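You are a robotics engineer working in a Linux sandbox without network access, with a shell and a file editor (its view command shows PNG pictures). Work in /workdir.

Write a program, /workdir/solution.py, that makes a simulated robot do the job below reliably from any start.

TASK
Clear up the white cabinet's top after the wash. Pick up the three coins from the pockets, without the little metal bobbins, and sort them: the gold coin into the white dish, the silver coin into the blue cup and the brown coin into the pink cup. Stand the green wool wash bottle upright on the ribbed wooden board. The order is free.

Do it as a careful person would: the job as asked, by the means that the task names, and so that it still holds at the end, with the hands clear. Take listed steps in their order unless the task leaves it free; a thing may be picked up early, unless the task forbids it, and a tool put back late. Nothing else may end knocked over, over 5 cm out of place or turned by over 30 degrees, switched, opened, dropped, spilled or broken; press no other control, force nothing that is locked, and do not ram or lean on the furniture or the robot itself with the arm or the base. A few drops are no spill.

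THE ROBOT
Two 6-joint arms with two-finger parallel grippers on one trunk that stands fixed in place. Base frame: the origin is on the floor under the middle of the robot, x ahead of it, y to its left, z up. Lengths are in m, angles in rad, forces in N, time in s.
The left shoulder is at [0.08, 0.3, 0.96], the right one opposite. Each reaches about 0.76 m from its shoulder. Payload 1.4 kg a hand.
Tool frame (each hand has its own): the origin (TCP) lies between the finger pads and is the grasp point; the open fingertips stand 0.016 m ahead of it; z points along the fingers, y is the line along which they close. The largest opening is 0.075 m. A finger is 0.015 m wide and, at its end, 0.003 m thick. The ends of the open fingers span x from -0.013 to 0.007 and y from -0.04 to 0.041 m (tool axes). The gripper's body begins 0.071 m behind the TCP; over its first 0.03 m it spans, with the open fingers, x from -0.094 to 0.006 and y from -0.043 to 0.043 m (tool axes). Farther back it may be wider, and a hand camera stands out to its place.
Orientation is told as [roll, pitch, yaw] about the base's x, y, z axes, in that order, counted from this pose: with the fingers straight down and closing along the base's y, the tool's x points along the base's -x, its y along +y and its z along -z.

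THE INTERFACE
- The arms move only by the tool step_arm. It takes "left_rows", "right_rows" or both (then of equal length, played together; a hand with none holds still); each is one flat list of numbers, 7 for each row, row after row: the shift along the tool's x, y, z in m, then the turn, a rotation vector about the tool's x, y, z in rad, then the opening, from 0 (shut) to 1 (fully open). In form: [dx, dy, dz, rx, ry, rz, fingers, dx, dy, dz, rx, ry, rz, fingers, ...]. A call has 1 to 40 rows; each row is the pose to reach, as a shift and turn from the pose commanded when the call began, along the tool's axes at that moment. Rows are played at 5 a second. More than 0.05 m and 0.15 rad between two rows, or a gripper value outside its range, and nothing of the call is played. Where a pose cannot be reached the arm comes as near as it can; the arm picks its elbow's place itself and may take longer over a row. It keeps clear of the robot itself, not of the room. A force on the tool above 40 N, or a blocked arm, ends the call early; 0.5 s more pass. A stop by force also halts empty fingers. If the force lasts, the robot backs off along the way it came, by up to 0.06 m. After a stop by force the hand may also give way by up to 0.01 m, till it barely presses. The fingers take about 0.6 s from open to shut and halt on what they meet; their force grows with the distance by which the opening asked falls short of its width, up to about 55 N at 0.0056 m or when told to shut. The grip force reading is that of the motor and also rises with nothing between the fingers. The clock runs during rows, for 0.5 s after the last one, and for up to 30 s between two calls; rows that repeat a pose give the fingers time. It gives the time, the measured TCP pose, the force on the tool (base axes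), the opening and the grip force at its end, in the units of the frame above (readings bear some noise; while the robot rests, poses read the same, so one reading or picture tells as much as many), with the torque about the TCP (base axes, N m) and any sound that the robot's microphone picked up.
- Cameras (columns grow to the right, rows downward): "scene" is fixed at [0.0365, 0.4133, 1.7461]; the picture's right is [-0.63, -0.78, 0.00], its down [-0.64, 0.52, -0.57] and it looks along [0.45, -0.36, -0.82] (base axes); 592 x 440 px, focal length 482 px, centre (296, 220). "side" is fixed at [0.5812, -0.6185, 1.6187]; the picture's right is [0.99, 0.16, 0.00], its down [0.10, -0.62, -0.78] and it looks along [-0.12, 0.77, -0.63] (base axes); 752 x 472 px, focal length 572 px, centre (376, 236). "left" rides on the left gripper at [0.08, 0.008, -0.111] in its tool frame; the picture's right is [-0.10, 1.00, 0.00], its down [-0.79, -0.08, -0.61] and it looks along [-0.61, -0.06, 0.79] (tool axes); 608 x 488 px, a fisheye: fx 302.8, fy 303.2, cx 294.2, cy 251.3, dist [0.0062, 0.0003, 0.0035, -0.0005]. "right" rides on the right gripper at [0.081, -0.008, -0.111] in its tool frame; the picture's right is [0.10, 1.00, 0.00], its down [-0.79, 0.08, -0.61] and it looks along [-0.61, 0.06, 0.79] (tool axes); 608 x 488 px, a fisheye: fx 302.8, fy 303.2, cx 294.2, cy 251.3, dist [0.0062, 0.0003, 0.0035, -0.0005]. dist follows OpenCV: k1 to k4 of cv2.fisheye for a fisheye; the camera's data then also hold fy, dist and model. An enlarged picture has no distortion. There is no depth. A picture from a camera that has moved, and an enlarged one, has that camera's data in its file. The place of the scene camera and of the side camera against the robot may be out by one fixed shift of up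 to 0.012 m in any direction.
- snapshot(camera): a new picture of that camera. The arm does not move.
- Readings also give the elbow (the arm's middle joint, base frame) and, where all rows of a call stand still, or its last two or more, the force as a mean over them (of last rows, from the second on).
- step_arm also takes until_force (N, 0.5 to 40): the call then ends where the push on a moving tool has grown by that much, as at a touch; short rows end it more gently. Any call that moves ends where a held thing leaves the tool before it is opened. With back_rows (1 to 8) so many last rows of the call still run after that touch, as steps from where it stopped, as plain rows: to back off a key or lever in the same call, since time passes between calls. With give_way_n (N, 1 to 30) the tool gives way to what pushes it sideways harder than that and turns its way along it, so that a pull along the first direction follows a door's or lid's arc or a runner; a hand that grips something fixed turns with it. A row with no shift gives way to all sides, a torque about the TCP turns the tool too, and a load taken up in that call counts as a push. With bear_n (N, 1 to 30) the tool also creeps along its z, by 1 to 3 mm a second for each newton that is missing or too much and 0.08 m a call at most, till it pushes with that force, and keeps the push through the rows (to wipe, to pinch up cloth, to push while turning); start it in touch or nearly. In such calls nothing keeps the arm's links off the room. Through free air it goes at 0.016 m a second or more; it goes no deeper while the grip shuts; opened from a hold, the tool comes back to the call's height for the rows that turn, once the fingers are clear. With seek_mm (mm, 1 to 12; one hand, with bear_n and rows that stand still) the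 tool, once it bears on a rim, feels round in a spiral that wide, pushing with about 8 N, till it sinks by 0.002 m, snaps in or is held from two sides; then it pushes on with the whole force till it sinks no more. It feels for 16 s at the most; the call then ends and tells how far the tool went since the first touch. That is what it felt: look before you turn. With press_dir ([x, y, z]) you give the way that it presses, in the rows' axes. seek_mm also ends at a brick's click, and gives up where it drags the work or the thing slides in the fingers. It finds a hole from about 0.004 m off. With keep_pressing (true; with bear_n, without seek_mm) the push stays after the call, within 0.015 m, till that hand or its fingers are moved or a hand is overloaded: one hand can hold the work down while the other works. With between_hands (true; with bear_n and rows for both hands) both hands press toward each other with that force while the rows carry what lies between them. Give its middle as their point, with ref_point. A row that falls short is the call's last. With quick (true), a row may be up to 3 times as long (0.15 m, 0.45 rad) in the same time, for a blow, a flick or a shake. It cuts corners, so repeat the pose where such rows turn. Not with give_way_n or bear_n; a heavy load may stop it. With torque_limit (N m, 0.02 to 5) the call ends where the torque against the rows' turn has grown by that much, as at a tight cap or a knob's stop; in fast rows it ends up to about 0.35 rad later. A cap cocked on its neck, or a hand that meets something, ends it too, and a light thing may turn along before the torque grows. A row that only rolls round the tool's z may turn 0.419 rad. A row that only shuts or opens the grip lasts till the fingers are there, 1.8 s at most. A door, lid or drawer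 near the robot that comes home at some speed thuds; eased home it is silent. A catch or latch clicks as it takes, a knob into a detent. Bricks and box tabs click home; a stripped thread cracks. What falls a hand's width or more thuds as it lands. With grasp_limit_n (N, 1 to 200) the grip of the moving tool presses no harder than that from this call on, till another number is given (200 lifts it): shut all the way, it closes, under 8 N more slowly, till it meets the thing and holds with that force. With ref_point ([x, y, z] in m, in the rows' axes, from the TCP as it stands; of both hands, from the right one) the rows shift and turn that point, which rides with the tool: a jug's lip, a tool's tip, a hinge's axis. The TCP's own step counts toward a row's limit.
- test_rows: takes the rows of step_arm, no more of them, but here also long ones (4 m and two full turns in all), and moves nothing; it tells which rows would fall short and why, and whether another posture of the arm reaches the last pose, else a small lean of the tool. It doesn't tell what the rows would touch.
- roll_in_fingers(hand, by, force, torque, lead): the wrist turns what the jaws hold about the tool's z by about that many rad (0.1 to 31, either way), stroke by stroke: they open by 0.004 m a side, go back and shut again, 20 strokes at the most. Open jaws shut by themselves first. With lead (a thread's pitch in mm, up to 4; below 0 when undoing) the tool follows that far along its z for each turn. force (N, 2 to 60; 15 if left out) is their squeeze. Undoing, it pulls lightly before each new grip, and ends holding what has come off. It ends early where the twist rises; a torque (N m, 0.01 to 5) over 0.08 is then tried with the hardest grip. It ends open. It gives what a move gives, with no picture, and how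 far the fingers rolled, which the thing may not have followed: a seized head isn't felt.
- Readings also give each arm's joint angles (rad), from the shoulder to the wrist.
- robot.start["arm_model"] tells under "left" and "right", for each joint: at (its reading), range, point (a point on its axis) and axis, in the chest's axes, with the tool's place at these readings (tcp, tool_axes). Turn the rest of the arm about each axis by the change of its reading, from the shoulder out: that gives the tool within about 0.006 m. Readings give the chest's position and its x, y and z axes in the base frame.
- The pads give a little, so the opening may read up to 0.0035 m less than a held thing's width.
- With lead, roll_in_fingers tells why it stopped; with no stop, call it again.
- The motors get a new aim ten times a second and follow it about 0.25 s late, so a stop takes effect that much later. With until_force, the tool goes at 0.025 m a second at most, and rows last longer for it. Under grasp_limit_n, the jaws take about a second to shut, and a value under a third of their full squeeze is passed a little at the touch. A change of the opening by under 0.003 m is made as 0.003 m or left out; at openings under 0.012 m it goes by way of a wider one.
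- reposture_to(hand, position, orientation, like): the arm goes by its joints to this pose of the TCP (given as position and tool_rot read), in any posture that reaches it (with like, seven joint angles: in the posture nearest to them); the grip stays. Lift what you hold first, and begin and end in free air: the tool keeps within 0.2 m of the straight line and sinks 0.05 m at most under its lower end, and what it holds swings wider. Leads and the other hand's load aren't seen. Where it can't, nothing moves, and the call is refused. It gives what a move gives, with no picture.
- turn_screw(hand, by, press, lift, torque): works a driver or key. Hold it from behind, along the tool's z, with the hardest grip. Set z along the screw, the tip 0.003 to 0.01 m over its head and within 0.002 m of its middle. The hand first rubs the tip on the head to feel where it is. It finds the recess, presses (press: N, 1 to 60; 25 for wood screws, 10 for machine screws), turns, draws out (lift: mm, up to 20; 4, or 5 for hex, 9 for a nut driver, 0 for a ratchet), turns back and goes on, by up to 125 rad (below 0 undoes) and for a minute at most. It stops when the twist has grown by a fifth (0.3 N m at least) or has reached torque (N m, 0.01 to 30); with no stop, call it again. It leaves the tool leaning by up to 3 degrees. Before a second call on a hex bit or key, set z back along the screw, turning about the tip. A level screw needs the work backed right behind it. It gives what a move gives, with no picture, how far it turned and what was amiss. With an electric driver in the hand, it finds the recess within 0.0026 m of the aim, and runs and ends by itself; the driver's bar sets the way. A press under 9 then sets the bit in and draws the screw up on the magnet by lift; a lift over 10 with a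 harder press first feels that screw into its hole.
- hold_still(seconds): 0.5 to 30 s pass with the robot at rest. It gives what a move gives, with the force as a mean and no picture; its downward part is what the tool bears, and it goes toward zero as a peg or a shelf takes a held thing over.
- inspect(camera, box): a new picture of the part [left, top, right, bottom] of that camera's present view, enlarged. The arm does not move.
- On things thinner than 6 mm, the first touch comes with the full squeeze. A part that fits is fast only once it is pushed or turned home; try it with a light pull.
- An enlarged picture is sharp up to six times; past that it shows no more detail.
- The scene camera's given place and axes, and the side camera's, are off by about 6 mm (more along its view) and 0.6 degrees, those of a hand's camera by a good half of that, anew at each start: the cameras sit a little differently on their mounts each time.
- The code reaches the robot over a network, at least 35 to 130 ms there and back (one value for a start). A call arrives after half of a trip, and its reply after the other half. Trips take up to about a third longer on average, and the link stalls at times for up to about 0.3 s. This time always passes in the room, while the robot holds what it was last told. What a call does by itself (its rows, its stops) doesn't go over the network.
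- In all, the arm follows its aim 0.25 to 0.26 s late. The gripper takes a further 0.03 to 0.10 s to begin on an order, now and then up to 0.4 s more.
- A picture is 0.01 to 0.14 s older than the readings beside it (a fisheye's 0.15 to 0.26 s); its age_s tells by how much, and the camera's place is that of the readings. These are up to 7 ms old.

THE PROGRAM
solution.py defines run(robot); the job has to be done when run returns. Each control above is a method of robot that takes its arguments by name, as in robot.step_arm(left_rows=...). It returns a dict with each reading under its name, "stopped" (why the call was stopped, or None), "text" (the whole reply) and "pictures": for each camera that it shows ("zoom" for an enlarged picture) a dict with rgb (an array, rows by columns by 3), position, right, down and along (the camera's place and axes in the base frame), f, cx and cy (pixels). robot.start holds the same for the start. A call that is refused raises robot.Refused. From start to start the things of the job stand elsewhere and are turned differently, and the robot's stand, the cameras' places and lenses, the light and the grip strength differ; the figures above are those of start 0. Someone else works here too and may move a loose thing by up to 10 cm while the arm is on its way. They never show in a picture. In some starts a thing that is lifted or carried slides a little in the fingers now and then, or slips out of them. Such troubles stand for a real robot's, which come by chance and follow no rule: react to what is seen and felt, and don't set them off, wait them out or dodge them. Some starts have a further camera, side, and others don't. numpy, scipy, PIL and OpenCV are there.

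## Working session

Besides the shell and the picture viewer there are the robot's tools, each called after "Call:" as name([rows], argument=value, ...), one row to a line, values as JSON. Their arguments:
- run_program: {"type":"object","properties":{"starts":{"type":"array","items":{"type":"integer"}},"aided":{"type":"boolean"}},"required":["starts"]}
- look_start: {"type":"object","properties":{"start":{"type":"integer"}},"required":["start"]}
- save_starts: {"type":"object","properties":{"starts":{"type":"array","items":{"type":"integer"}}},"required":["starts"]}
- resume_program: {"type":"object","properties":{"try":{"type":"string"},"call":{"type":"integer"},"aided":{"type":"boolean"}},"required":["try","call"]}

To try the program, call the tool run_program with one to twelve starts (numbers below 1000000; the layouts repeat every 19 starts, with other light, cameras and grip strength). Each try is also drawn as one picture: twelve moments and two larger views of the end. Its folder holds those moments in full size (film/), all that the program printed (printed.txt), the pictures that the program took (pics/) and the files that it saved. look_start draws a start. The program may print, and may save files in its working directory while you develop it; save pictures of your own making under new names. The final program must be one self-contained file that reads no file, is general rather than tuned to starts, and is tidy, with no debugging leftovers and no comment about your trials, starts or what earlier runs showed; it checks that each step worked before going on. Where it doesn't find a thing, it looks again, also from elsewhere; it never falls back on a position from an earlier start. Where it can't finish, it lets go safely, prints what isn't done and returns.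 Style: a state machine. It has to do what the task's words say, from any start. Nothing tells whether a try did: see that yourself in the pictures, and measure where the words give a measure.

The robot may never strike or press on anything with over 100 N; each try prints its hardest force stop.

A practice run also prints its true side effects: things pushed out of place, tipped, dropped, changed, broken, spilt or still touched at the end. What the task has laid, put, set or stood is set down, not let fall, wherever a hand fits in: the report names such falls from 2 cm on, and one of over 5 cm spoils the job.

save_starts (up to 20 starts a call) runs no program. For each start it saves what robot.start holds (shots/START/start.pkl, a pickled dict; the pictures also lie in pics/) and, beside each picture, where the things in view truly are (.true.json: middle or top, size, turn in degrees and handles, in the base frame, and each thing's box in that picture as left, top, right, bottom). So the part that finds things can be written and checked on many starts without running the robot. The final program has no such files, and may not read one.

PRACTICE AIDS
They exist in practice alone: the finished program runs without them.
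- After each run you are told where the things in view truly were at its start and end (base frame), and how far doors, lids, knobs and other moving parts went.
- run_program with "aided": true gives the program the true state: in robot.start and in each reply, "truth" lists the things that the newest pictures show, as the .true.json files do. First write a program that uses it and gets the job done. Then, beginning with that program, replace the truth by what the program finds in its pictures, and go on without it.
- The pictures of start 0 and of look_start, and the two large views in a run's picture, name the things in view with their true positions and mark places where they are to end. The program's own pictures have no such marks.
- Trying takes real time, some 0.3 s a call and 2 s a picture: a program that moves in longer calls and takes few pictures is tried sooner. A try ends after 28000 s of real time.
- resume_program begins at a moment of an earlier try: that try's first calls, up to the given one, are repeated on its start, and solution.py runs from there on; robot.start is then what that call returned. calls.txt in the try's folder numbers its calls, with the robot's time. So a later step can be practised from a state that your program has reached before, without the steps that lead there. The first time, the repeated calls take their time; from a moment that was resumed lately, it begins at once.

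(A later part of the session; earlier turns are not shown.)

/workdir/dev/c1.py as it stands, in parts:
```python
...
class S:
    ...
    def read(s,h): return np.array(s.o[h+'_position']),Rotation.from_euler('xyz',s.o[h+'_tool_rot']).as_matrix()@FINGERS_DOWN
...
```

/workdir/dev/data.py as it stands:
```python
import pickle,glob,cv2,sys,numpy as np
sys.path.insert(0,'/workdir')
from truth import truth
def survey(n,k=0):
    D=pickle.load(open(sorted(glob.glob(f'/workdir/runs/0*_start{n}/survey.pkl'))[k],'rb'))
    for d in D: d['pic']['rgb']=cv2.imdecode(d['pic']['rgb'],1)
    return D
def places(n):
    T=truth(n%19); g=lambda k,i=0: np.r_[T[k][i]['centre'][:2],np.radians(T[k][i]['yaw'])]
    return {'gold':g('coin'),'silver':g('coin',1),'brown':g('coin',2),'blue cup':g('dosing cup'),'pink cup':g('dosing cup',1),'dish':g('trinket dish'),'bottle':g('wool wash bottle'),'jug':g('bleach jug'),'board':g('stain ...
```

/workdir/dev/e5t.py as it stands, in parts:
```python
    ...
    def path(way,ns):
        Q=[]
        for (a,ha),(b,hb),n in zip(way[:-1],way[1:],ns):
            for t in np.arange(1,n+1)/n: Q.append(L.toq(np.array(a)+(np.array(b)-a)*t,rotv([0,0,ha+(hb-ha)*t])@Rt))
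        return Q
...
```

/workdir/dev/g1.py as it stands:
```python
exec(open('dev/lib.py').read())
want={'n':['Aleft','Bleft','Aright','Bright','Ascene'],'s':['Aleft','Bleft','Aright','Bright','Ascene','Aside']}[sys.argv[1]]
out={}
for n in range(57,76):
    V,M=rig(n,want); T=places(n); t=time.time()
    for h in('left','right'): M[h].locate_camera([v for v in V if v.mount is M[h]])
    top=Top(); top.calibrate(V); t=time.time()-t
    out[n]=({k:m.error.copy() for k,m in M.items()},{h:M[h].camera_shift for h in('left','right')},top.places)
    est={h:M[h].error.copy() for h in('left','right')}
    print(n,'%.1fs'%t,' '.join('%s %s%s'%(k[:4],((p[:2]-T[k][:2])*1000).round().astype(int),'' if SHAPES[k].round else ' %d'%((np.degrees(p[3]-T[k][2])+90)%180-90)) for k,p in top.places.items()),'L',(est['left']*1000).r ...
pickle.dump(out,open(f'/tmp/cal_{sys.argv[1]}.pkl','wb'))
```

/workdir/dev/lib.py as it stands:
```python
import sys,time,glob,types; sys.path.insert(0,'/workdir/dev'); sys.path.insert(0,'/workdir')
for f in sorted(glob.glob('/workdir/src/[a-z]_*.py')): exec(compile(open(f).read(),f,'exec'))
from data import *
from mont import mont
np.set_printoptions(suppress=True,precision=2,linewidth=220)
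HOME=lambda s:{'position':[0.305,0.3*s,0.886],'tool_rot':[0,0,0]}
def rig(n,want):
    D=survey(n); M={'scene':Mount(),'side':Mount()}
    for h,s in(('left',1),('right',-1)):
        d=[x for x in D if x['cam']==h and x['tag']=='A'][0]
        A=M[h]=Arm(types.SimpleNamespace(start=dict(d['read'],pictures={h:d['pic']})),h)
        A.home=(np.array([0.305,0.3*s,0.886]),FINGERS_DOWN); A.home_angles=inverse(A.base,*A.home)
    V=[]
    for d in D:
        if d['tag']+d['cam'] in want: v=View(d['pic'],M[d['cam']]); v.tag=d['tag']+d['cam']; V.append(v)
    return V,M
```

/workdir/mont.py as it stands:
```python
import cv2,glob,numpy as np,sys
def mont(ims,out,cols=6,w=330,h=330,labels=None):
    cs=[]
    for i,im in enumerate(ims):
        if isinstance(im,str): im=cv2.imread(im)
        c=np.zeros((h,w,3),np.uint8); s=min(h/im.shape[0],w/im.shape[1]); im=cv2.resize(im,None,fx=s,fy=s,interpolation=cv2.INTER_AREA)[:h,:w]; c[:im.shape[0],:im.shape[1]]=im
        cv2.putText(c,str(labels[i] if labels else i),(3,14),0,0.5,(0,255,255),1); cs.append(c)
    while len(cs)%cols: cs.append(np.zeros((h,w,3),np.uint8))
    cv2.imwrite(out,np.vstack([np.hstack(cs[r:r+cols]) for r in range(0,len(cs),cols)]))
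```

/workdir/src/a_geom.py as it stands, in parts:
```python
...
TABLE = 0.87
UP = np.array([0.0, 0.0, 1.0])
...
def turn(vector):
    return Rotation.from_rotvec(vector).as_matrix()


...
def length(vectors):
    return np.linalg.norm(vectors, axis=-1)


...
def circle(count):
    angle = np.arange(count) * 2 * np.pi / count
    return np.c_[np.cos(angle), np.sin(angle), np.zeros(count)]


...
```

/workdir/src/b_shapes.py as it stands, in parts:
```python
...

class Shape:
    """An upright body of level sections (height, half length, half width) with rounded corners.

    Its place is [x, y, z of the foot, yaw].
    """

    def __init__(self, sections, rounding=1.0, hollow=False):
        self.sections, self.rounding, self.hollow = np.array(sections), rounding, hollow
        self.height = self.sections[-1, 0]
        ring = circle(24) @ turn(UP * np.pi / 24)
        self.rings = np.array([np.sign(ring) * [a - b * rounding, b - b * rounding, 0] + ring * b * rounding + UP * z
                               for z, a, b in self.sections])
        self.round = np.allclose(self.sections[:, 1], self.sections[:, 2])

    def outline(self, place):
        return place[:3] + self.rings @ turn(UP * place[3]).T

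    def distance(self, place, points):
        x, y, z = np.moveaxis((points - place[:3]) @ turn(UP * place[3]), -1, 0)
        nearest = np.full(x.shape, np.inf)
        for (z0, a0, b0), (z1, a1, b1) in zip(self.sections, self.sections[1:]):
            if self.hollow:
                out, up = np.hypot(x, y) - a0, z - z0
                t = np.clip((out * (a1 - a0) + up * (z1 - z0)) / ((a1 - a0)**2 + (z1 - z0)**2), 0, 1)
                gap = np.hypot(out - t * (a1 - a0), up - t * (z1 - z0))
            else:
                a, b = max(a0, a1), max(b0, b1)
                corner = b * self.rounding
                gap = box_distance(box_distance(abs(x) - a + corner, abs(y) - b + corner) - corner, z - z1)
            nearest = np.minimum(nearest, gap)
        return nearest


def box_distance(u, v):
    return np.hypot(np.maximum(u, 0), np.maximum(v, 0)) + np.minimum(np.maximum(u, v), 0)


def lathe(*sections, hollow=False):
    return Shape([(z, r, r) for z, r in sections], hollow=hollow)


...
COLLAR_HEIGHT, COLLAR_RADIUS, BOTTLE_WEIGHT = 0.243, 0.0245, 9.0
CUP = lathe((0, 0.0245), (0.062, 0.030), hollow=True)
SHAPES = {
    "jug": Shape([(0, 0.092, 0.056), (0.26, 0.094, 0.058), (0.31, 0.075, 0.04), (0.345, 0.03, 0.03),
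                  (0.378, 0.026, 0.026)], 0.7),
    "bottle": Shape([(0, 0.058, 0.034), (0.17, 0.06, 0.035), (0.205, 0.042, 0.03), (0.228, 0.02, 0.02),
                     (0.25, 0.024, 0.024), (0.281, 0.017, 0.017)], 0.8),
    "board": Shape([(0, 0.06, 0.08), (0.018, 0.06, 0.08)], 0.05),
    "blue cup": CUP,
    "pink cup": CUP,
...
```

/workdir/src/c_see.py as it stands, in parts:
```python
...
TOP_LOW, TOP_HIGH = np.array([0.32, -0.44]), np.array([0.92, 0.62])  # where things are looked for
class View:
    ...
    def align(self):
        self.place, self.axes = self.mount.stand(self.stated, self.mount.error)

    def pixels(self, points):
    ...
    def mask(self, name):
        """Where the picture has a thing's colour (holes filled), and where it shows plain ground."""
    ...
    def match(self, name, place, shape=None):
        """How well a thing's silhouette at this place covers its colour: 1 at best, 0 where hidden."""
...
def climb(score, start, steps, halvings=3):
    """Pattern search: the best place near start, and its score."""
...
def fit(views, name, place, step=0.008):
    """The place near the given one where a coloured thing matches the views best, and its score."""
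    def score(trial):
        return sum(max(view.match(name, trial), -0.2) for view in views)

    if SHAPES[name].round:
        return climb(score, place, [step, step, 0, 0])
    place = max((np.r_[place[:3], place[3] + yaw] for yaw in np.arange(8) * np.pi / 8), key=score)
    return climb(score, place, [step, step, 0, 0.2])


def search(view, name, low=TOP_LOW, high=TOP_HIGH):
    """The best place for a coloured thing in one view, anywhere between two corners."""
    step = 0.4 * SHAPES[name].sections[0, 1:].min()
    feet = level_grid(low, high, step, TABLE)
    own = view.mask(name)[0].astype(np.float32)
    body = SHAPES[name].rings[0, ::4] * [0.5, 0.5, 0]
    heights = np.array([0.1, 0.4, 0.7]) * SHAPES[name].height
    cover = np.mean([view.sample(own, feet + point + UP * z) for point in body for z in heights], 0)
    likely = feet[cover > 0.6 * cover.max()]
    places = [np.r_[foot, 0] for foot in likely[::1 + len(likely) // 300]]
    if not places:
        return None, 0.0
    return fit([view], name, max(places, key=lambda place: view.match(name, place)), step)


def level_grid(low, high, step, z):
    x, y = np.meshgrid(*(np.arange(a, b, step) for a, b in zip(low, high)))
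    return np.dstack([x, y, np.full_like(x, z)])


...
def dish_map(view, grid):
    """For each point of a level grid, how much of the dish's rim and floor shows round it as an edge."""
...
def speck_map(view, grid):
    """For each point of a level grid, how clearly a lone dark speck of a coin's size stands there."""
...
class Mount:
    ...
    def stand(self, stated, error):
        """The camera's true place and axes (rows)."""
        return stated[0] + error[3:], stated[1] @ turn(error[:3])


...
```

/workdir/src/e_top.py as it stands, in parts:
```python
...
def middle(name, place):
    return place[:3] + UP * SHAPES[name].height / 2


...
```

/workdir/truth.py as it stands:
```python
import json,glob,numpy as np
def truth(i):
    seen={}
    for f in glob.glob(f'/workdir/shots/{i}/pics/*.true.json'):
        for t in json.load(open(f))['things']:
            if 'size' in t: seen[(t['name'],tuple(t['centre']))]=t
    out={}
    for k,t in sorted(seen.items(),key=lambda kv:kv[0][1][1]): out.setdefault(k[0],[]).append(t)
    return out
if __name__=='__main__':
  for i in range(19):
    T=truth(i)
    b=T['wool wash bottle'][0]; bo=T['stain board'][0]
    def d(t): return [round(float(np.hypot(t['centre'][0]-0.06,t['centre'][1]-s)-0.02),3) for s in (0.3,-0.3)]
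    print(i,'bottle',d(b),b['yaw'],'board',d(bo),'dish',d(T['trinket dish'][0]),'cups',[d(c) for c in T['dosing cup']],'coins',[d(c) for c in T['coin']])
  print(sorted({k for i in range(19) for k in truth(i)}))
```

```bash
cd /workdir && cat > dev/g2.py <<'E'
exec(open('dev/lib.py').read())
def truecal(n,want=['Aleft','Bleft','Aright','Bright','Ascene','Aside']):
    V,M=rig(n,want); T=places(n); err,cs,_=pickle.load(open('/tmp/cal_s.pkl','rb'))[n]
    for k,m in M.items(): m.error=err[k]
    for h in cs: M[h].camera_shift=cs[h]
    for v in V: v.align()
    P={k:np.r_[t[:2],TABLE,t[2]] for k,t in T.items()}
    for it in range(2):
        S=[]
        for v in V:
            for name in('blue cup','pink cup','board'):
                p,s=climb(lambda q:v.match(name,q),P[name],[0.004,0.004,0,0],4)
                if s>0.65: S.append((v,v.axes@(middle(name,p)-v.place)/length(middle(name,p)-v.place),middle(name,P[name])))
            for name in('gold','silver','brown'):
                g=level_grid(P[name][:2]-0.06,P[name][:2]+0.06,0.001,TABLE); m=speck_map(v,g)[40:80,40:80]; p=g[40:80,40:80].reshape(-1,3)[m.argmax()]+UP*0.007
                if m.max()>0.35: S.append((v,v.axes@(p-v.place)/length(p-v.place),P[name][:3]+UP*0.007))
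        for m in M.values():
            def mis(e):
                st={v:m.stand(v.stated,e) for v in V if v.mount is m}
                return np.concatenate([e/m.spread]+[(st[v][1]@(t-st[v][0])-b*length(t-st[v][0]))/0.0015 for v,b,t in S if v.mount is m])
            m.error=least_squares(mis,m.error,loss='soft_l1',x_scale=0.01).x
        for v in V: v.align()
    return V,M,P
if __name__=='__main__':
    out={}
    for n in range(57,76):
        V,M,P=truecal(n); out[n]=({k:m.error.copy() for k,m in M.items()},{h:M[h].camera_shift for h in('left','right')},P)
        print(n,(M['left'].error*1000).round(),(M['right'].error*1000).round())
    pickle.dump(out,open('/tmp/cal_t.pkl','wb'))
E
python dev/g2.py; cat >> dev/lib.py <<'E'
def calibrated(n,want=['Aleft','Bleft','Aright','Bright','Ascene','Aside'],kind='t'):
    V,M=rig(n,want); err,cs,P=pickle.load(open(f'/tmp/cal_{kind}.pkl','rb'))[n]
    for k,m in M.items(): m.error=err[k]
    for h in cs: M[h].camera_shift=cs[h]
    for v in V: v.align()
    return V,M,P
def overlay(v,name,p,k=3,col=(0,0,255),im=None):
    R=v.pixels(SHAPES[name].outline(p))
    if im is None: im=cv2.resize(v.picture['rgb'][...,::-1],None,fx=k,fy=k,interpolation=cv2.INTER_CUBIC)
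    for slab in zip(R,R[1:]): cv2.polylines(im,[cv2.convexHull((((np.vstack(slab)+0.5)*k-0.5)).round().astype(np.int32))],True,col,1)
    lo=np.maximum(R.min((0,1))*k-30,0).astype(int); hi=(R.max((0,1))*k+30).astype(int)
    return im,im[lo[1]:hi[1],lo[0]:hi[0]]
E
cat > /tmp/v.py <<'E'
exec(open('dev/lib.py').read())
ims=[]
for name in('jug','bottle'):
  for n in(61,63,70):
    V,M,P=calibrated(n,['Aleft','Aright','Ascene'])
    for v in V: ims.append(overlay(v,name,P[name])[1])
mont(ims,'m0.png',9,215,440)
E
python /tmp/v.py
```

```text
57 [  3.  -2.  -3. -35.  -5.  55.   0.   2.   3.] [ -5.   9.  -6.  -6.  11. -54.  -1.  -1.   2.]
58 [ 1. -1.  3. 87.  9. 55.  1.  3.  4.] [ -4.  20.   3. -17. -18.  11.   1.   0.   0.]
59 [ -2.   3.   3.  80.   2. -37.  -1.  -0.   2.] [-0. 14.  1. 39.  3. 22. -1.  1.  2.]
60 [  1.  -2.  -0.  48. -11.   2.   0.   3.   1.] [ 3. 27.  1. 34. -8. 30. -2.  1. -0.]
61 [  0.   2.   0. -22.  -3. -17.   0.   2.  -0.] [ -0.  15.   0. -67.  -7.  -1.  -0.  -1.   1.]
62 [-1.  3. -0. 49. 14. 31. -1.  2.  2.] [ -4.  18.  -3. -40. -22. -27.  -1.  -1.   2.]
63 [ -6.   5.  -0.  53.  -5. -29.  -2.   1.  -0.] [-2. 13. -1. 30.  0. -3. -0. -1.  0.]
64 [ -1.   6.   1.  70. -16.   6.  -0.   3.   1.] [  3.  10.  -2.  12. -15. -30.  -1.  -2.  -0.]
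65 [ -2.   6.  -1. -52.  33. -35.  -1.   1.   2.] [ -5.  16.  -4.  90.  25. -30.  -1.   2.   0.]
66 [ -0.   2.  -4. -46.  -9.   9.  -1.   4.   1.] [ -0.   5.  -2.  33.  -8. -21.  -1.  -2.  -1.]
67 [-5. -5. -0. 21. 29. 51. -1.  3.  1.] [ -2.   9.  -1. -23.  10. -12.   0.  -0.  -2.]
68 [  1.   6.  -1.  17. -28.   4.   0.   3.   1.] [ -3.   9.  -5.  16. -19.  35.  -1.  -1.  -0.]
69 [ -5.   1.  -2. -71.  13. -15.  -1.   3.  -0.] [ -9.  18.  -1. -94.  20.  73.   2.  -2.   0.]
70 [-1.  8.  2. 43. 13.  6. -0.  3.  2.] [ -2.  20.   3.  52.  12. -26.   1.  -1.   5.]
71 [ -2.   7.   2.   8. -18.  14.   1.   2.   0.] [  -4.   25.   -0.  -10.    2. -105.    1.   -0.    3.]
72 [-0.  2.  1. -7. -6. -6.  1.  4.  2.] [ -3.  41.  -1. -14.  24.  88.  -1.   0.   2.]
73 [-5.  5.  0. 51. 17. 10. -1.  7. -1.] [  1.  16.   2.  31.  16. -60.   0.  -0.   1.]
74 [-4.  5.  3. 60. 44. 52. -1.  4.  2.] [ -5.   6. -10.  13.  -7.  29.  -2.  -0.   1.]
75 [  3.   2.  -1. -17. -18. -39.   1.   3.   0.] [  1.  21.  -1.  37. -14. -39.  -2.  -0.   1.]
```

View /workdir/m0.png

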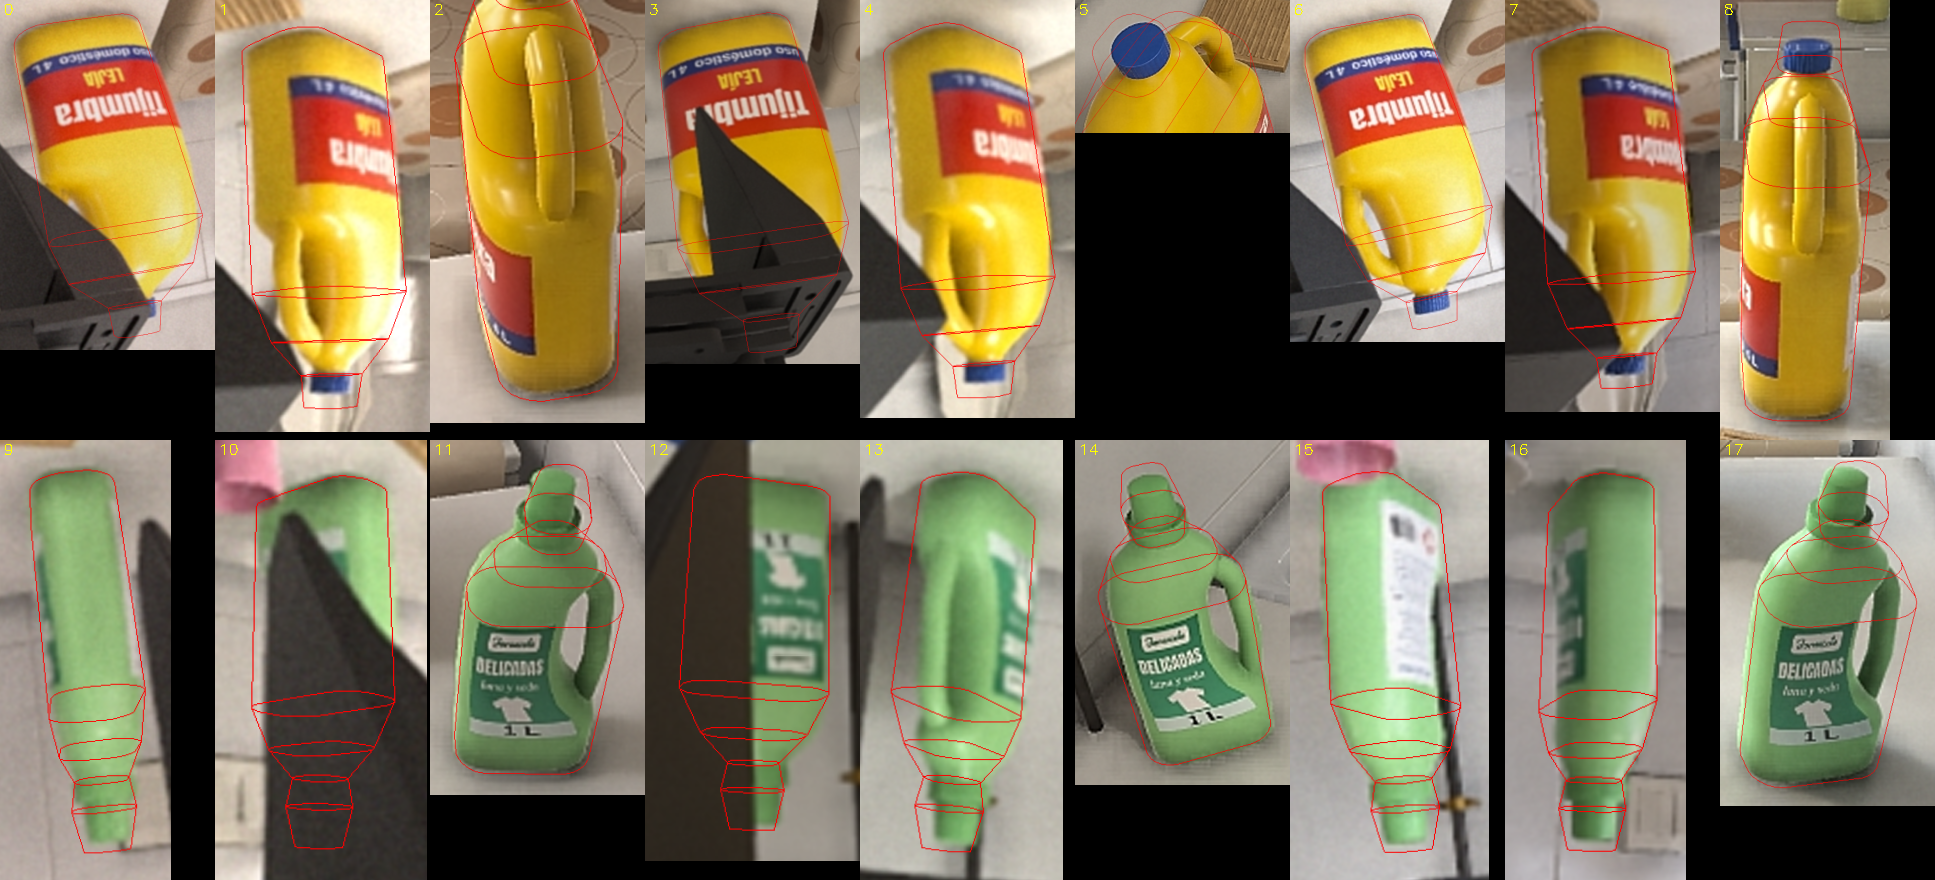

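```bash
cd /workdir && python - <<'E'
s=open('src/b_shapes.py').read()
old=s[s.index('class Shape:'):s.index('def box_distance')]
new='''class Shape:
    """An upright body of level sections (height, half length, half width, shift along) with rounded corners.

    Its place is [x, y, z of the foot, yaw]. A hollow one is the wall of a round vessel.
    """

    def __init__(self, sections, rounding=1.0, hollow=False):
        self.sections, self.rounding, self.hollow = np.array(sections), rounding, hollow
        self.height = self.sections[-1, 0]
        ring = circle(24) @ turn(UP * np.pi / 24)
        self.rings = np.array([np.sign(ring) * [a - b * rounding, b - b * rounding, 0] + ring * b * rounding + [along, 0, z]
                               for z, a, b, along in self.sections])
        self.round = np.allclose(self.sections[:, 1], self.sections[:, 2])

    def outline(self, place):
        return place[:3] + self.rings @ turn(UP * place[3]).T

    def distance(self, place, points):
        x, y, z = np.moveaxis((points - place[:3]) @ turn(UP * place[3]), -1, 0)
        nearest = np.full(x.shape, np.inf)
        for low, high in zip(self.sections, self.sections[1:]):
            rise, flare = high[:2] - low[:2]
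            if self.hollow:
                out, up = np.hypot(x, y) - low[1], z - low[0]
                t = np.clip((out * flare + up * rise) / (flare**2 + rise**2), 0, 1)
                gap = np.hypot(out - t * flare, up - t * rise)
            else:
                t = np.clip((z - low[0]) / rise, 0, 1)
                level, a, b, along = (p + (q - p) * t for p, q in zip(low, high))
                corner = b * self.rounding
                gap = box_distance(box_distance(abs(x - along) - a + corner, abs(y) - b + corner) - corner, abs(z - level) - 0.002)
            nearest = np.minimum(nearest, gap)
        return nearest


'''
s=s.replace(old,new).replace("(z, r, r) for","(z, r, r, 0) for")
old=s[s.index('    "jug": Shape'):s.index('    "blue cup": CUP')]
new='''    "jug": Shape([(0, 0.088, 0.054, 0), (0.19, 0.09, 0.055, 0), (0.21, 0.086, 0.054, -0.004), (0.28, 0.078, 0.045, -0.004), (0.315, 0.055, 0.03, 0.0), (0.335, 0.02, 0.02, 0),
                  (0.366, 0.02, 0.02, 0)], 0.7),
    "bottle": Shape([(0, 0.055, 0.032, 0), (0.12, 0.058, 0.033, 0), (0.17, 0.056, 0.032, 0), (0.205, 0.04, 0.028, 0), (0.228, 0.02, 0.02, 0.005),
                     (0.25, 0.0245, 0.0245, 0.005), (0.281, 0.015, 0.015, 0.005)], 0.8),
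    "board": Shape([(0, 0.06, 0.08, 0), (0.018, 0.06, 0.08, 0)], 0.05),
'''
s=s.replace(old,new); open('src/b_shapes.py','w').write(s)
s=open('src/c_see.py').read()
s=s.replace("SHAPES[name].sections[0, 1:].min()","SHAPES[name].sections[0, 1:3].min()").replace("np.arange(8) * np.pi / 8","np.arange(16) * np.pi / 8")
open('src/c_see.py','w').write(s)
E
cat > dev/g3.py <<'E'
exec(open('dev/lib.py').read())
np.set_printoptions(precision=4)
names=sys.argv[1].split(','); D=[]
for n in range(57,76):
    V,M,P=calibrated(n)
    for v in V:
        for name in names: v.mask(name)
        v.rgb=v.hue=v.saturation=v.value=v.plain=None; v.picture={k:x for k,x in v.picture.items() if k!='rgb'}; D.append((v,P))
for name in names:
    S0=SHAPES[name]; use=[(v,P[name]) for v,P in D if v.match(name,P[name])>0.5]
    for kind in('hand','fixed','all') if 'cup' in name or name=='board' else('all',):
        U=[u for u in use if kind=='all' or (kind=='hand')==isinstance(u[0].mount,Arm)]
        def mk(x):
            s=x[:-1].reshape(-1,4).copy()
            if S0.round: s[:,2]=s[:,1]
            return Shape(s,min(x[-1],1))
        st=np.full(S0.sections.shape,0.002); st[0,0]=0
        if S0.round: st[:,2:]=0; st[0,0]=0.002
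        if name=='board': st[:,3]=0; st[0,0]=0.002
        if name in('jug','bottle'): st[-3+(name=='jug'):]=0
        f=lambda x:np.mean([v.match(name,p,mk(x)) for v,p in U]) if 0 else (lambda sh:np.mean([v.match(name,p,sh) for v,p in U]))(mk(x))
        x0=np.r_[S0.sections.ravel(),S0.rounding]; x,s=climb(f,x0,np.r_[st.ravel(),0 if S0.round else 0.1],2)
        print(name,kind,len(U),round(f(x0),3),round(s,3),mk(x).sections.round(4).tolist(),x[-1],flush=True)
E
(python dev/g3.py "jug,blue cup,pink cup" > /tmp/n.txt &  python dev/g3.py bottle,board > /tmp/s.txt; wait); cat /tmp/n.txt /tmp/s.txt; python - <<'E'
import sys; sys.path.insert(0,'/workdir')
from truth import truth
T=truth(0)
for k in('bleach jug','wool wash bottle','dosing cup','stain board','trinket dish'): print(T[k][0])
E
```

```text
jug all 99 0.729 0.764 [[0.0, 0.0885, 0.048, -0.002], [0.1795, 0.096, 0.053, -0.0035], [0.2075, 0.0905, 0.054, -0.006], [0.272, 0.0765, 0.044, -0.012], [0.313, 0.051, 0.034, -0.005], [0.335, 0.02, 0.02, 0.0], [0.366, 0.02, 0.02, 0.0]] 0.9249999999999999
blue cup hand 76 0.858 0.966 [[-0.0005, 0.022, 0.022, 0.0], [0.0595, 0.028, 0.028, 0.0]] 1.0
blue cup fixed 37 0.885 0.946 [[-0.002, 0.0205, 0.0205, 0.0], [0.0625, 0.0285, 0.0285, 0.0]] 1.0
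blue cup all 113 0.867 0.952 [[-0.0005, 0.022, 0.022, 0.0], [0.06, 0.028, 0.028, 0.0]] 1.0
pink cup hand 76 0.886 0.968 [[-0.0015, 0.0225, 0.0225, 0.0], [0.0595, 0.029, 0.029, 0.0]] 1.0
pink cup fixed 37 0.869 0.917 [[-0.0005, 0.022, 0.022, 0.0], [0.0625, 0.029, 0.029, 0.0]] 1.0
pink cup all 113 0.881 0.945 [[-0.001, 0.0225, 0.0225, 0.0], [0.0595, 0.029, 0.029, 0.0]] 1.0
bottle all 68 0.729 0.794 [[0.0, 0.056, 0.0305, 0.0005], [0.1185, 0.0565, 0.027, 0.004], [0.1675, 0.053, 0.026, 0.007], [0.2105, 0.039, 0.025, 0.006], [0.228, 0.02, 0.02, 0.005], [0.25, 0.0245, 0.0245, 0.005], [0.281, 0.015, 0.015, 0.005]] 1.0
board hand 69 0.8 0.944 [[0.002, 0.0585, 0.078, 0.0], [0.012, 0.0585, 0.0785, 0.0]] 0.05000000000000002
board fixed 38 0.851 0.944 [[0.003, 0.058, 0.0785, 0.0], [0.013, 0.0585, 0.0785, 0.0]] 0.07500000000000001
board all 107 0.818 0.943 [[0.002, 0.058, 0.078, 0.0], [0.0115, 0.059, 0.079, 0.0]] 0.07500000000000001
{'name': 'bleach jug', 'centre': [0.62, 0.369, 1.053], 'size': [0.189, 0.117, 0.362], 'yaw': -90.0, 'tilt': 0, 'foot_top_z': [0.872, 1.234], 'box': [348, 374, 563, 598]}
{'name': 'wool wash bottle', 'centre': [0.743, 0.211, 0.993], 'size': [0.119, 0.07, 0.246], 'yaw': 85.0, 'tilt': 0, 'foot_top_z': [0.87, 1.116]}
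{'name': 'dosing cup', 'centre': [0.668, 0.099, 0.901], 'size': [0.062, 0.06, 0.062], 'yaw': -83.0, 'tilt': 0, 'foot_top_z': [0.87, 0.932], 'box': [172, 448, 216, 475]}
{'name': 'stain board', 'centre': [0.44, 0.345, 0.879], 'size': [0.12, 0.16, 0.018], 'yaw': -117.0, 'tilt': 0, 'foot_top_z': [0.87, 0.888], 'box': [270, 269, 494, 390]}
{'name': 'trinket dish', 'centre': [0.633, -0.052, 0.882], 'size': [0.11, 0.11, 0.024], 'yaw': -148.0, 'tilt': 0, 'foot_top_z': [0.87, 0.894], 'box': [76, 402, 141, 442]}
```

```bash
cd /workdir && python - <<'E'
s=open('src/b_shapes.py').read()
old=s[s.index('CUP = lathe'):]
new='''CUP = lathe((0, 0.0222), (0.0605, 0.0287), hollow=True)
SHAPES = {
    "jug": Shape([(0, 0.0885, 0.048, -0.002), (0.18, 0.095, 0.053, -0.003), (0.208, 0.0905, 0.054, -0.006),
                  (0.272, 0.0765, 0.044, -0.012), (0.313, 0.051, 0.034, -0.005), (0.335, 0.02, 0.02, 0),
                  (0.366, 0.02, 0.02, 0)], rounding=0.9, skin=0.006),
    "bottle": Shape([(0, 0.056, 0.031, 0), (0.12, 0.0565, 0.029, 0.003), (0.168, 0.053, 0.027, 0.006),
                     (0.21, 0.039, 0.025, 0.006), (0.228, 0.02, 0.02, 0.005), (0.25, 0.0245, 0.0245, 0.005),
                     (0.252, 0.017, 0.017, 0.005), (0.281, 0.015, 0.015, 0.005)], skin=0.006),
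    "board": Shape([(0.002, 0.0585, 0.0785, 0), (0.012, 0.0585, 0.0785, 0)], rounding=0.07, skin=0.004),
    "blue cup": CUP,
    "pink cup": CUP,
    "dish": lathe((0.007, 0.0), (0.007, 0.03), (0.023, 0.054), hollow=True),
}
'''
s=s.replace(old,new)
s=s.replace('''    Its place is [x, y, z of the foot, yaw]. A hollow one is the wall of a round vessel.
    """

    def __init__(self, sections, rounding=1.0, hollow=False):
        self.sections, self.rounding, self.hollow = np.array(sections), rounding, hollow
''','''    Its place is [x, y, z of the foot, yaw]. A hollow one is the wall of a round vessel.
    The real thing may stand out of it by the skin.
    """

    def __init__(self, sections, rounding=1.0, hollow=False, skin=0.0015):
        self.sections, self.rounding, self.hollow, self.skin = np.array(sections), rounding, hollow, skin
''').replace("        return nearest\n","        return nearest - self.skin\n")
open('src/b_shapes.py','w').write(s)
E
(python dev/g1.py n > /tmp/n.txt &  python dev/g1.py s > /tmp/s.txt; wait); cat /tmp/n.txt; cut -c1-100 /tmp/s.txt; python dev/g2.py
```

```text
57 2.4s jug [-8  1] -2 bott [-9  3] 0 boar [-6  0] 0 blue [-8  3] pink [-9  1] L [  0  -5  -3 -31   0  45   0   0   1] R [  1   4   0 -11  14 -64   0  -1  -1]
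58 2.2s jug [-5 -6] 0 bott [-15  -5] 0 boar [-2 -3] 0 blue [-4 -2] pink [-4 -3] L [ 1  0  2 87  8 55  0  0  1] R [  1   7   2 -11 -23  14   0  -1  -1]
59 2.6s jug [ 0 -3] 0 bott [-4 -2] 7 boar [ 1 -2] 0 blue [-3 -1] pink [-1 -1] L [  0   5   3  74   1 -25   0   0   0] R [ 1  5  1 41  5 28  0 -1 -1]
60 2.2s jug [2 1] 0 bott [ 3 -8] -4 boar [ 1 -1] 0 blue [ 0 -2] pink [ 0 -1] L [ 0 -2 -3 47 -3  5 -1  1  0] R [-1  8  3 39 -5 21  0 -1 -1]
61 3.5s jug [ 3 -1] -4 bott [-1  2] 7 boar [-1 -1] 0 blue [-2  0] pink [-2 -1] L [  2   3   0 -23  -4 -15   1   1   0] R [  1   6  -1 -64  -7   2   0  -1  -1]
62 3.1s jug [0 5] 0 bott [-1  0] -2 boar [ 1 -1] 0 blue [-2 -1] pink [ 0 -1] L [ 0  5  0 46 13 36  0  2  1] R [ -5   6  -1 -37 -19 -27   1  -2   0]
63 2.3s jug [ 1 -3] 1 bott [-4  1] -3 boar [-1 -2] 0 blue [ 0 -1] pink [ 2 -1] L [ -2   7   4  47  -9 -22   0   0  -1] R [-2  6  2 33  1  6  1 -1  0]
64 2.3s jug [7 1] 0 bott [6 1] 7 boar [ 4 -1] 0 blue [ 3 -1] pink [ 3 -2] L [  2   3   1  67 -10  14   0   2   0] R [  0   2  -1  12 -17 -29   0  -3  -1]
65 2.6s jug [-3 -5] -2 bott [-7 -9] 0 boar [-2 -3] 0 blue [-6 -2] pink [-5 -4] L [ -1   3   1 -51  25 -26   0   0  -1] R [ -2   9   3  90  31 -33   1  -1  -1]
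66 2.2s jug [-5 -2] 0 bott [-5  2] 0 boar [-3 -1] 0 blue [-4  0] pink [-6 -1] L [  1   0  -2 -42 -11   5   0   1   0] R [  3   3   1  35  -5 -20   0  -2  -1]
67 2.1s jug [-2  4] 2 bott [-4  0] 1 boar [-1 -1] -1 blue [-3  0] pink [-4 -1] L [-2 -2  0 21 27 52 -1  1  0] R [  1   7   1 -20  11 -11   1  -1  -1]
68 2.6s jug [-3 -1] 2 bott [0 2] 0 boar [-1  1] 0 blue [-1  1] pink [-1  0] L [  0   3  -1  18 -23   0   0   2   0] R [  1   5   2   8 -19  26   0  -1  -1]
69 3.6s jug [ 3 -5] 0 bott [ 4 -5] 13 boar [ 2 -5] 0 blue [-2 -4] pink [-2 -5] L [ -4   2  -1 -72   6 -12   0   1  -1] R [ -7   5   0 -80  12  85   2  -1   0]
70 3.3s jug [-6 -6] 0 bott [-15  -4] 2 boar [-4 -3] 0 blue [-5  0] pink [-5 -2] L [ 1  5  2 45  8  8  0  1  0] R [ -4   6   1  58  14 -27   1  -1   0]
71 3.2s jug [0 2] 0 bott [-4  3] 7 boar [0 2] 0 blue [-1  1] pink [-1  2] L [ -3   4  -1  10 -13  18   0   3   0] R [  -2    2    0   -6    2 -108    1   -1    1]
72 4.2s jug [ 1 -4] 0 bott [-5 -1] 4 boar [ 2 -6] -1 blue [-4 -4] pink [-1 -5] L [ 0  1 -1 -7 -5 -4 -1  0  1] R [-1 11  2  2 22 94  0 -1 -1]
73 2.8s jug [-3 -4] 0 bott [-14  -4] -1 boar [-1 -3] 0 blue [-2 -2] pink [-2 -3] L [-2  5  2 56 19  7  0  1 -1] R [  0   6   2  35  17 -62   1  -1   0]
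74 2.6s jug [-8 -7] 0 bott [-7 -4] 2 boar [-5 -5] 0 blue [-11  -3] pink [-6 -4] L [-2  1  3 66 33 53  0  0 -1] R [ 0  6  1 10 -4 25  0 -1 -1]
75 2.5s jug [2 3] 0 bott [-1  0] -2 boar [2 1] 0 blue [0 1] pink [1 1] L [  2   2  -1 -18 -12 -43   0   2   1] R [  2   6   2  38 -14 -38   0  -1  -1]
57 3.2s jug [-6  3] -1 bott [-6  6] 0 boar [-4  3] -1 blue [-5  4] pink [-6  3] L [  0  -4  -3 -32  
58 4.1s jug [-5  7] -2 bott [-11  -1] 0 boar [-2 -2] 0 blue [-2 -1] pink [-2 -1] L [ 2 -1  1 89 12 5
59 3.4s jug [ 2 -3] 0 bott [-1 -3] 7 boar [ 2 -2] 0 blue [-1 -2] pink [ 0 -2] L [ -1   5   3  72   3
60 2.9s jug [-4 -5] 0 bott [ 0 -9] -4 boar [-2 -4] 0 blue [-3 -3] pink [-3 -5] L [-1 -2 -1 48 -9  5 
61 3.5s jug [ 3 -1] -4 bott [-3  1] 7 boar [2 0] 0 blue [-1  0] pink [-1  0] L [  3   4   1 -24  -4 
62 3.3s jug [0 5] 0 bott [-1  1] -3 boar [1 0] 0 blue [-1  0] pink [-1  0] L [ 1  4  1 47 13 36  0  
63 3.1s jug [ 4 -2] 0 bott [ 2 -3] 2 boar [ 4 -3] 0 blue [ 5 -3] pink [ 5 -3] L [ -1   8   3  42  -6
64 3.8s jug [ 5 -1] 0 bott [ 0 -1] 4 boar [ 4 -1] 0 blue [ 1 -2] pink [ 2 -2] L [  2   4   1  67 -14
65 3.2s jug [-2  0] 0 bott [-5 -7] 2 boar [-1  0] 0 blue [-3  0] pink [-4 -1] L [ -1   3   0 -51  31
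66 3.9s jug [-7 -4] 0 bott [-9  0] 0 boar [-4 -2] 0 blue [-5  0] pink [-7 -2] L [  1  -1  -3 -40 -12
67 4.1s jug [-3 -3] 1 bott [-5  0] 0 boar [-3 -1] 0 blue [-4 -1] pink [-4 -1] L [-2 -3 -1 23 25 51 -
68 4.3s jug [-3 -2] 2 bott [0 2] 0 boar [-1  1] 0 blue [-1  0] pink [-2  1] L [  0   4   0  17 -24  
69 3.8s jug [ 0 -7] 0 bott [-3 -6] 10 boar [ 0 -7] 0 blue [-4 -5] pink [-3 -7] L [ -3   3   0 -72   
70 3.8s jug [-4 -6] -1 bott [-13  -3] 2 boar [-3 -3] 0 blue [-4  0] pink [-4 -2] L [ 0  4  2 44 10  
71 2.9s jug [0 1] 0 bott [-3  3] 7 boar [0 2] 0 blue [-1  1] pink [-1  2] L [ -3   4   0   9 -12  19
72 3.6s jug [ 1 -4] 0 bott [-2 -2] 3 boar [ 3 -5] 0 blue [-1 -4] pink [ 0 -5] L [ 0  1  0 -8 -4 -2  
73 3.4s jug [0 1] 0 bott [-9  0] 0 boar [ 2 -1] 0 blue [1 1] pink [1 0] L [-1  4  1 57 26  8  0  2  
74 3.4s jug [-6 -5] 1 bott [-4 -1] 4 boar [-2 -3] 0 blue [-5 -1] pink [-3 -2] L [ 0  0  2 65 41 51  
75 3.9s jug [-1  0] 1 bott [-3 -2] 3 boar [1 0] 0 blue [-2  0] pink [-2  0] L [  1   2  -1 -15 -14 -
57 [  1.  -2.  -5. -35.  -2.  58.  -0.   2.   3.] [ -6.   6.  -7.  -6.  11. -56.  -1.  -1.   1.]
58 [ 1.  0.  2. 88. 11. 51.  0.  3.  5.] [ -5.  15.   1. -15. -19.  11.   1.   1.   0.]
59 [ -3.   4.   1.  77.   4. -33.  -1.   0.   2.] [-1. 12. -0. 40.  2. 27. -1.  2.  1.]
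60 [  1.  -1.  -2.  46. -12.   5.   0.   5.   1.] [ 3. 23.  0. 34. -9. 26. -2.  1.  0.]
61 [  0.   3.  -1. -24.  -2. -14.  -0.   3.   0.] [  0.  10.  -1. -67.  -7.  -1.  -1.  -2.   0.]
62 [ 0.  5. -0. 48. 12. 34. -1.  3.  2.] [ -5.  13.  -5. -40. -19. -28.  -1.  -2.   1.]
63 [ -5.  10.  -1.  46.  -6. -22.  -2.   4.  -1.] [-2. 10. -2. 32. -1.  1. -1. -1.  0.]
64 [ -2.   3.  -0.  73. -14.   5.  -1.   3.   2.] [  1.   8.  -3.  13. -15. -30.  -1.  -2.  -1.]
65 [ -2.   6.  -3. -52.  34. -33.  -2.   1.   2.] [ -5.  13.  -5.  90.  25. -32.  -2.   1.   0.]
66 [  1.   2.  -5. -47.  -9.  12.  -1.   4.   1.] [  1.   1.  -3.  36. -10. -15.  -2.  -2.  -2.]
67 [-4. -4. -2. 20. 30. 51. -2.  3.  1.] [ -3.   7.  -1. -23.  12. -13.   1.  -1.  -2.]
68 [  1.   7.  -1.  15. -27.   5.   0.   4.   1.] [ -3.   5.  -8.  17. -21.  36.  -2.  -1.   0.]
69 [ -5.   0.  -5. -70.  14. -14.  -2.   3.  -0.] [-13.  16.  -2. -93.  24.  74.   2.  -2.   0.]
70 [ 1.  6.  1. 43. 13. 10.  0.  2.  2.] [ -6.  15.   0.  54.  12. -28.   0.  -0.   4.]
71 [ -2.   6.   1.   9. -17.  14.   0.   3.   1.] [  -7.   14.   -1.   -5.    4. -105.    1.   -0.    4.]
72 [ 0. -1. -5. -2. -4. -7. -1.  4.  3.] [ -0.  31.  -1. -11.  23.  92.  -1.  -0.   1.]
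73 [-3.  6.  0. 51. 15. 13. -0.  7. -1.] [ -0.  14.   1.  30.  20. -59.   1.  -1.   0.]
74 [-3.  2. -1. 62. 45. 51. -2.  4.  2.] [-5.  6. -9. 13. -5. 32. -1. -1.  1.]
75 [  2.   2.  -3. -17. -17. -41.   0.   3.   0.] [ -0.  11.  -2.  40. -14. -38.  -2.  -0.  -0.]
```

```bash
cd /workdir && cat > dev/g4.py <<'E'
exec(open('dev/lib.py').read())
G=level_grid(TOP_LOW-0.06,TOP_HIGH+0.06,0.002,TABLE); ims=[]
def peaks(m,k,size):
    ok=(m==ndimage.maximum_filter(m,size)); i=np.argsort(-m[ok])[:k]; return G[ok][i],m[ok][i]
for n in range(57,76):
    V,M,P=calibrated(n,['Aleft','Bleft','Aright','Bright','Ascene'],'n'); T=places(n); t=time.time()
    Dm=[dish_map(v,G) for v in V]; t1=time.time(); Sm=[speck_map(v,G) for v in V]; t2=time.time()
    near=lambda p,r=0.012:length(G[...,:2]-p[:2])<r
    p,s=peaks(sum(Dm),2,41); p2,s2=peaks(sum(d for d,v in zip(Dm,V) if v.tag!='Ascene'),2,41)
    o=f"{n} dish {((p[0,:2]-T['dish'][:2])*1000).round()} {s} hands {((p2[0,:2]-T['dish'][:2])*1000).round()} {s2} each {np.array([d[near(T['dish'])].max() for d in Dm])}"
    S=sum(np.maximum(m,0) for m in Sm); p,s=peaks(S,6,15)
    o+=' coins '+' '.join('%.2f%s'%(v,''.join(k[0] for k in('gold','silver','brown') if length(q[:2]-T[k][:2])<0.015) or '(%.2f,%.2f)'%tuple(q[:2])) for q,v in zip(p,s))
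    print(o)
    if n in(58,64,71,74): ims+=[cv2.cvtColor(np.clip(x*255,0,255).astype(np.uint8),8) for x in(sum(Dm)/1.5,S/2.5)]
print([v.tag for v in V],t1-t,t2-t1); mont(ims,'m0.png',8,240,400)
E
python dev/g4.py
```

```text
57 dish [-5.  2.] [4.07 1.03] hands [-5.  2.] [3.48 1.03] each [0.87 0.85 0.64 0.95 0.87] coins 4.12g 4.11b 3.45s 3.35(0.97,-0.07) 2.83(0.47,0.26) 2.78(0.61,0.17)
58 dish [-4.  0.] [3.61 1.33] hands [-6.  0.] [3.08 1.22] each [0.88 0.8  0.6  0.82 0.83] coins 4.21b 4.08g 3.94s 3.32(0.97,-0.07) 2.66(0.35,0.03) 2.50(0.35,0.07)
59 dish [-2.  1.] [4.15 1.14] hands [-2.  1.] [3.49 1.07] each [0.52 1.03 0.66 0.95 1.02] coins 4.17g 4.13b 3.49s 2.88(0.50,0.21) 2.62(0.58,-0.14) 2.60(0.45,0.49)
60 dish [ 0. -2.] [3.79 1.37] hands [ 0. -2.] [3.15 1.1 ] each [0.86 0.85 0.66 0.92 0.89] coins 4.20g 3.98b 3.72(0.97,0.03) 3.14(0.44,0.37) 3.06s 2.93(0.57,0.26)
61 dish [-3.  1.] [3.26 1.17] hands [-3.  1.] [2.58 1.13] each [0.36 0.76 0.68 0.92 0.79] coins 4.05b 3.95g 3.82(0.97,-0.02) 3.40s 2.94(0.49,0.19) 2.75(0.62,0.12)
62 dish [-1.  0.] [3.85 1.43] hands [-1.  0.] [3.19 1.22] each [0.57 0.89 0.73 0.93 0.95] coins 4.02g 3.95b 2.82(0.48,0.32) 2.78s 2.40(0.58,0.33) 2.40(0.53,0.32)
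63 dish [-2.  3.] [2.8  1.73] hands [-2.  3.] [2.23 1.4 ] each [0.78 0.78 0.63 0.65 0.5 ] coins 4.24b 4.18g 3.94s 2.54(0.60,0.02) 2.25(0.58,0.12) 2.22(0.59,-0.31)
64 dish [ 0. -1.] [4.03 1.46] hands [ 2. -1.] [3.29 1.25] each [0.75 0.89 0.74 0.9  0.98] coins 3.93b 3.83g 3.15s 2.61(0.76,-0.05) 2.60(0.54,0.16) 2.56(0.35,-0.03)
65 dish [-8.  0.] [3.32 1.32] hands [-8.  0.] [2.73 1.1 ] each [0.71 0.58 0.64 0.85 0.75] coins 4.10g 3.90b 3.38(0.96,-0.07) 3.36s 2.86(0.67,0.06) 2.59(0.50,0.50)
66 dish [-3.  3.] [3.27 1.45] hands [-3.  3.] [2.66 1.36] each [0.5  0.72 0.63 0.92 0.75] coins 3.97b 3.95g 3.42s 3.13(0.41,0.08) 2.96(0.50,0.14) 2.43(0.91,-0.02)
67 dish [-6.  2.] [2.95 1.29] hands [-6.  2.] [2.36 1.18] each [0.33 0.57 0.63 0.75 0.82] coins 4.10b 4.00g 3.40s 3.08(0.57,0.12) 2.96(0.48,0.06) 2.96(0.48,0.25)
68 dish [1. 1.] [3.5  1.61] hands [ 1. -1.] [2.97 1.63] each [0.87 0.85 0.66 0.92 0.8 ] coins 4.13b 4.02s 3.65g 2.51(0.34,0.16) 2.29(0.47,-0.22) 2.18(0.48,0.21)
69 dish [-7. -3.] [3.33 1.28] hands [-7. -3.] [2.68 1.08] each [0.57 0.65 0.65 0.77 0.92] coins 3.85g 3.83b 3.55(0.97,-0.03) 3.43s 2.28(0.71,-0.19) 2.22(0.53,0.14)
70 dish [-8.  0.] [3.03 1.1 ] hands [-10.   0.] [2.38 1.1 ] each [0.48 0.4  0.72 0.91 0.67] coins 4.15g 4.06b 3.01s 2.94(0.53,0.59) 2.83(0.55,0.19) 2.70(0.75,0.03)
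71 dish [-7.  1.] [3.39 1.23] hands [-7.  1.] [3.12 1.09] each [0.66 0.8  0.41 0.93 0.87] coins 4.17b 4.11g 3.77s 2.35(0.63,-0.09) 2.26(0.92,-0.12) 2.09(0.41,0.17)
72 dish [-2. -3.] [3.76 1.35] hands [-2. -3.] [2.95 1.06] each [0.9  0.7  0.82 0.87 0.8 ] coins 4.11b 3.80g 3.66(0.97,0.02) 2.96(0.50,0.35) 2.90s 2.66(0.44,0.36)
73 dish [-5. -1.] [3.65 1.15] hands [-5. -1.] [2.97 1.09] each [0.7  0.76 0.71 0.98 0.81] coins 3.94b 3.84g 3.75s 2.53(0.43,0.44) 2.51(0.30,-0.01) 2.49(0.40,0.20)
74 dish [-12.   0.] [2.75 1.81] hands [-12.   0.] [2.17 1.5 ] each [0.57 0.53 0.59 0.68 0.62] coins 3.99b 2.92s 2.86(0.35,-0.01) 2.86g 2.82(0.35,0.08) 2.80(0.35,0.03)
75 dish [0. 2.] [4.41 1.45] hands [2. 0.] [3.71 1.3 ] each [0.85 0.86 0.75 1.08 1.05] coins 4.04g 3.92b 3.72s 3.66(0.97,-0.07) 3.08(0.46,0.20) 2.91(0.44,0.39)
['Aleft', 'Aright', 'Ascene', 'Bleft', 'Bright'] 0.5937399864196777 0.525062084197998
```

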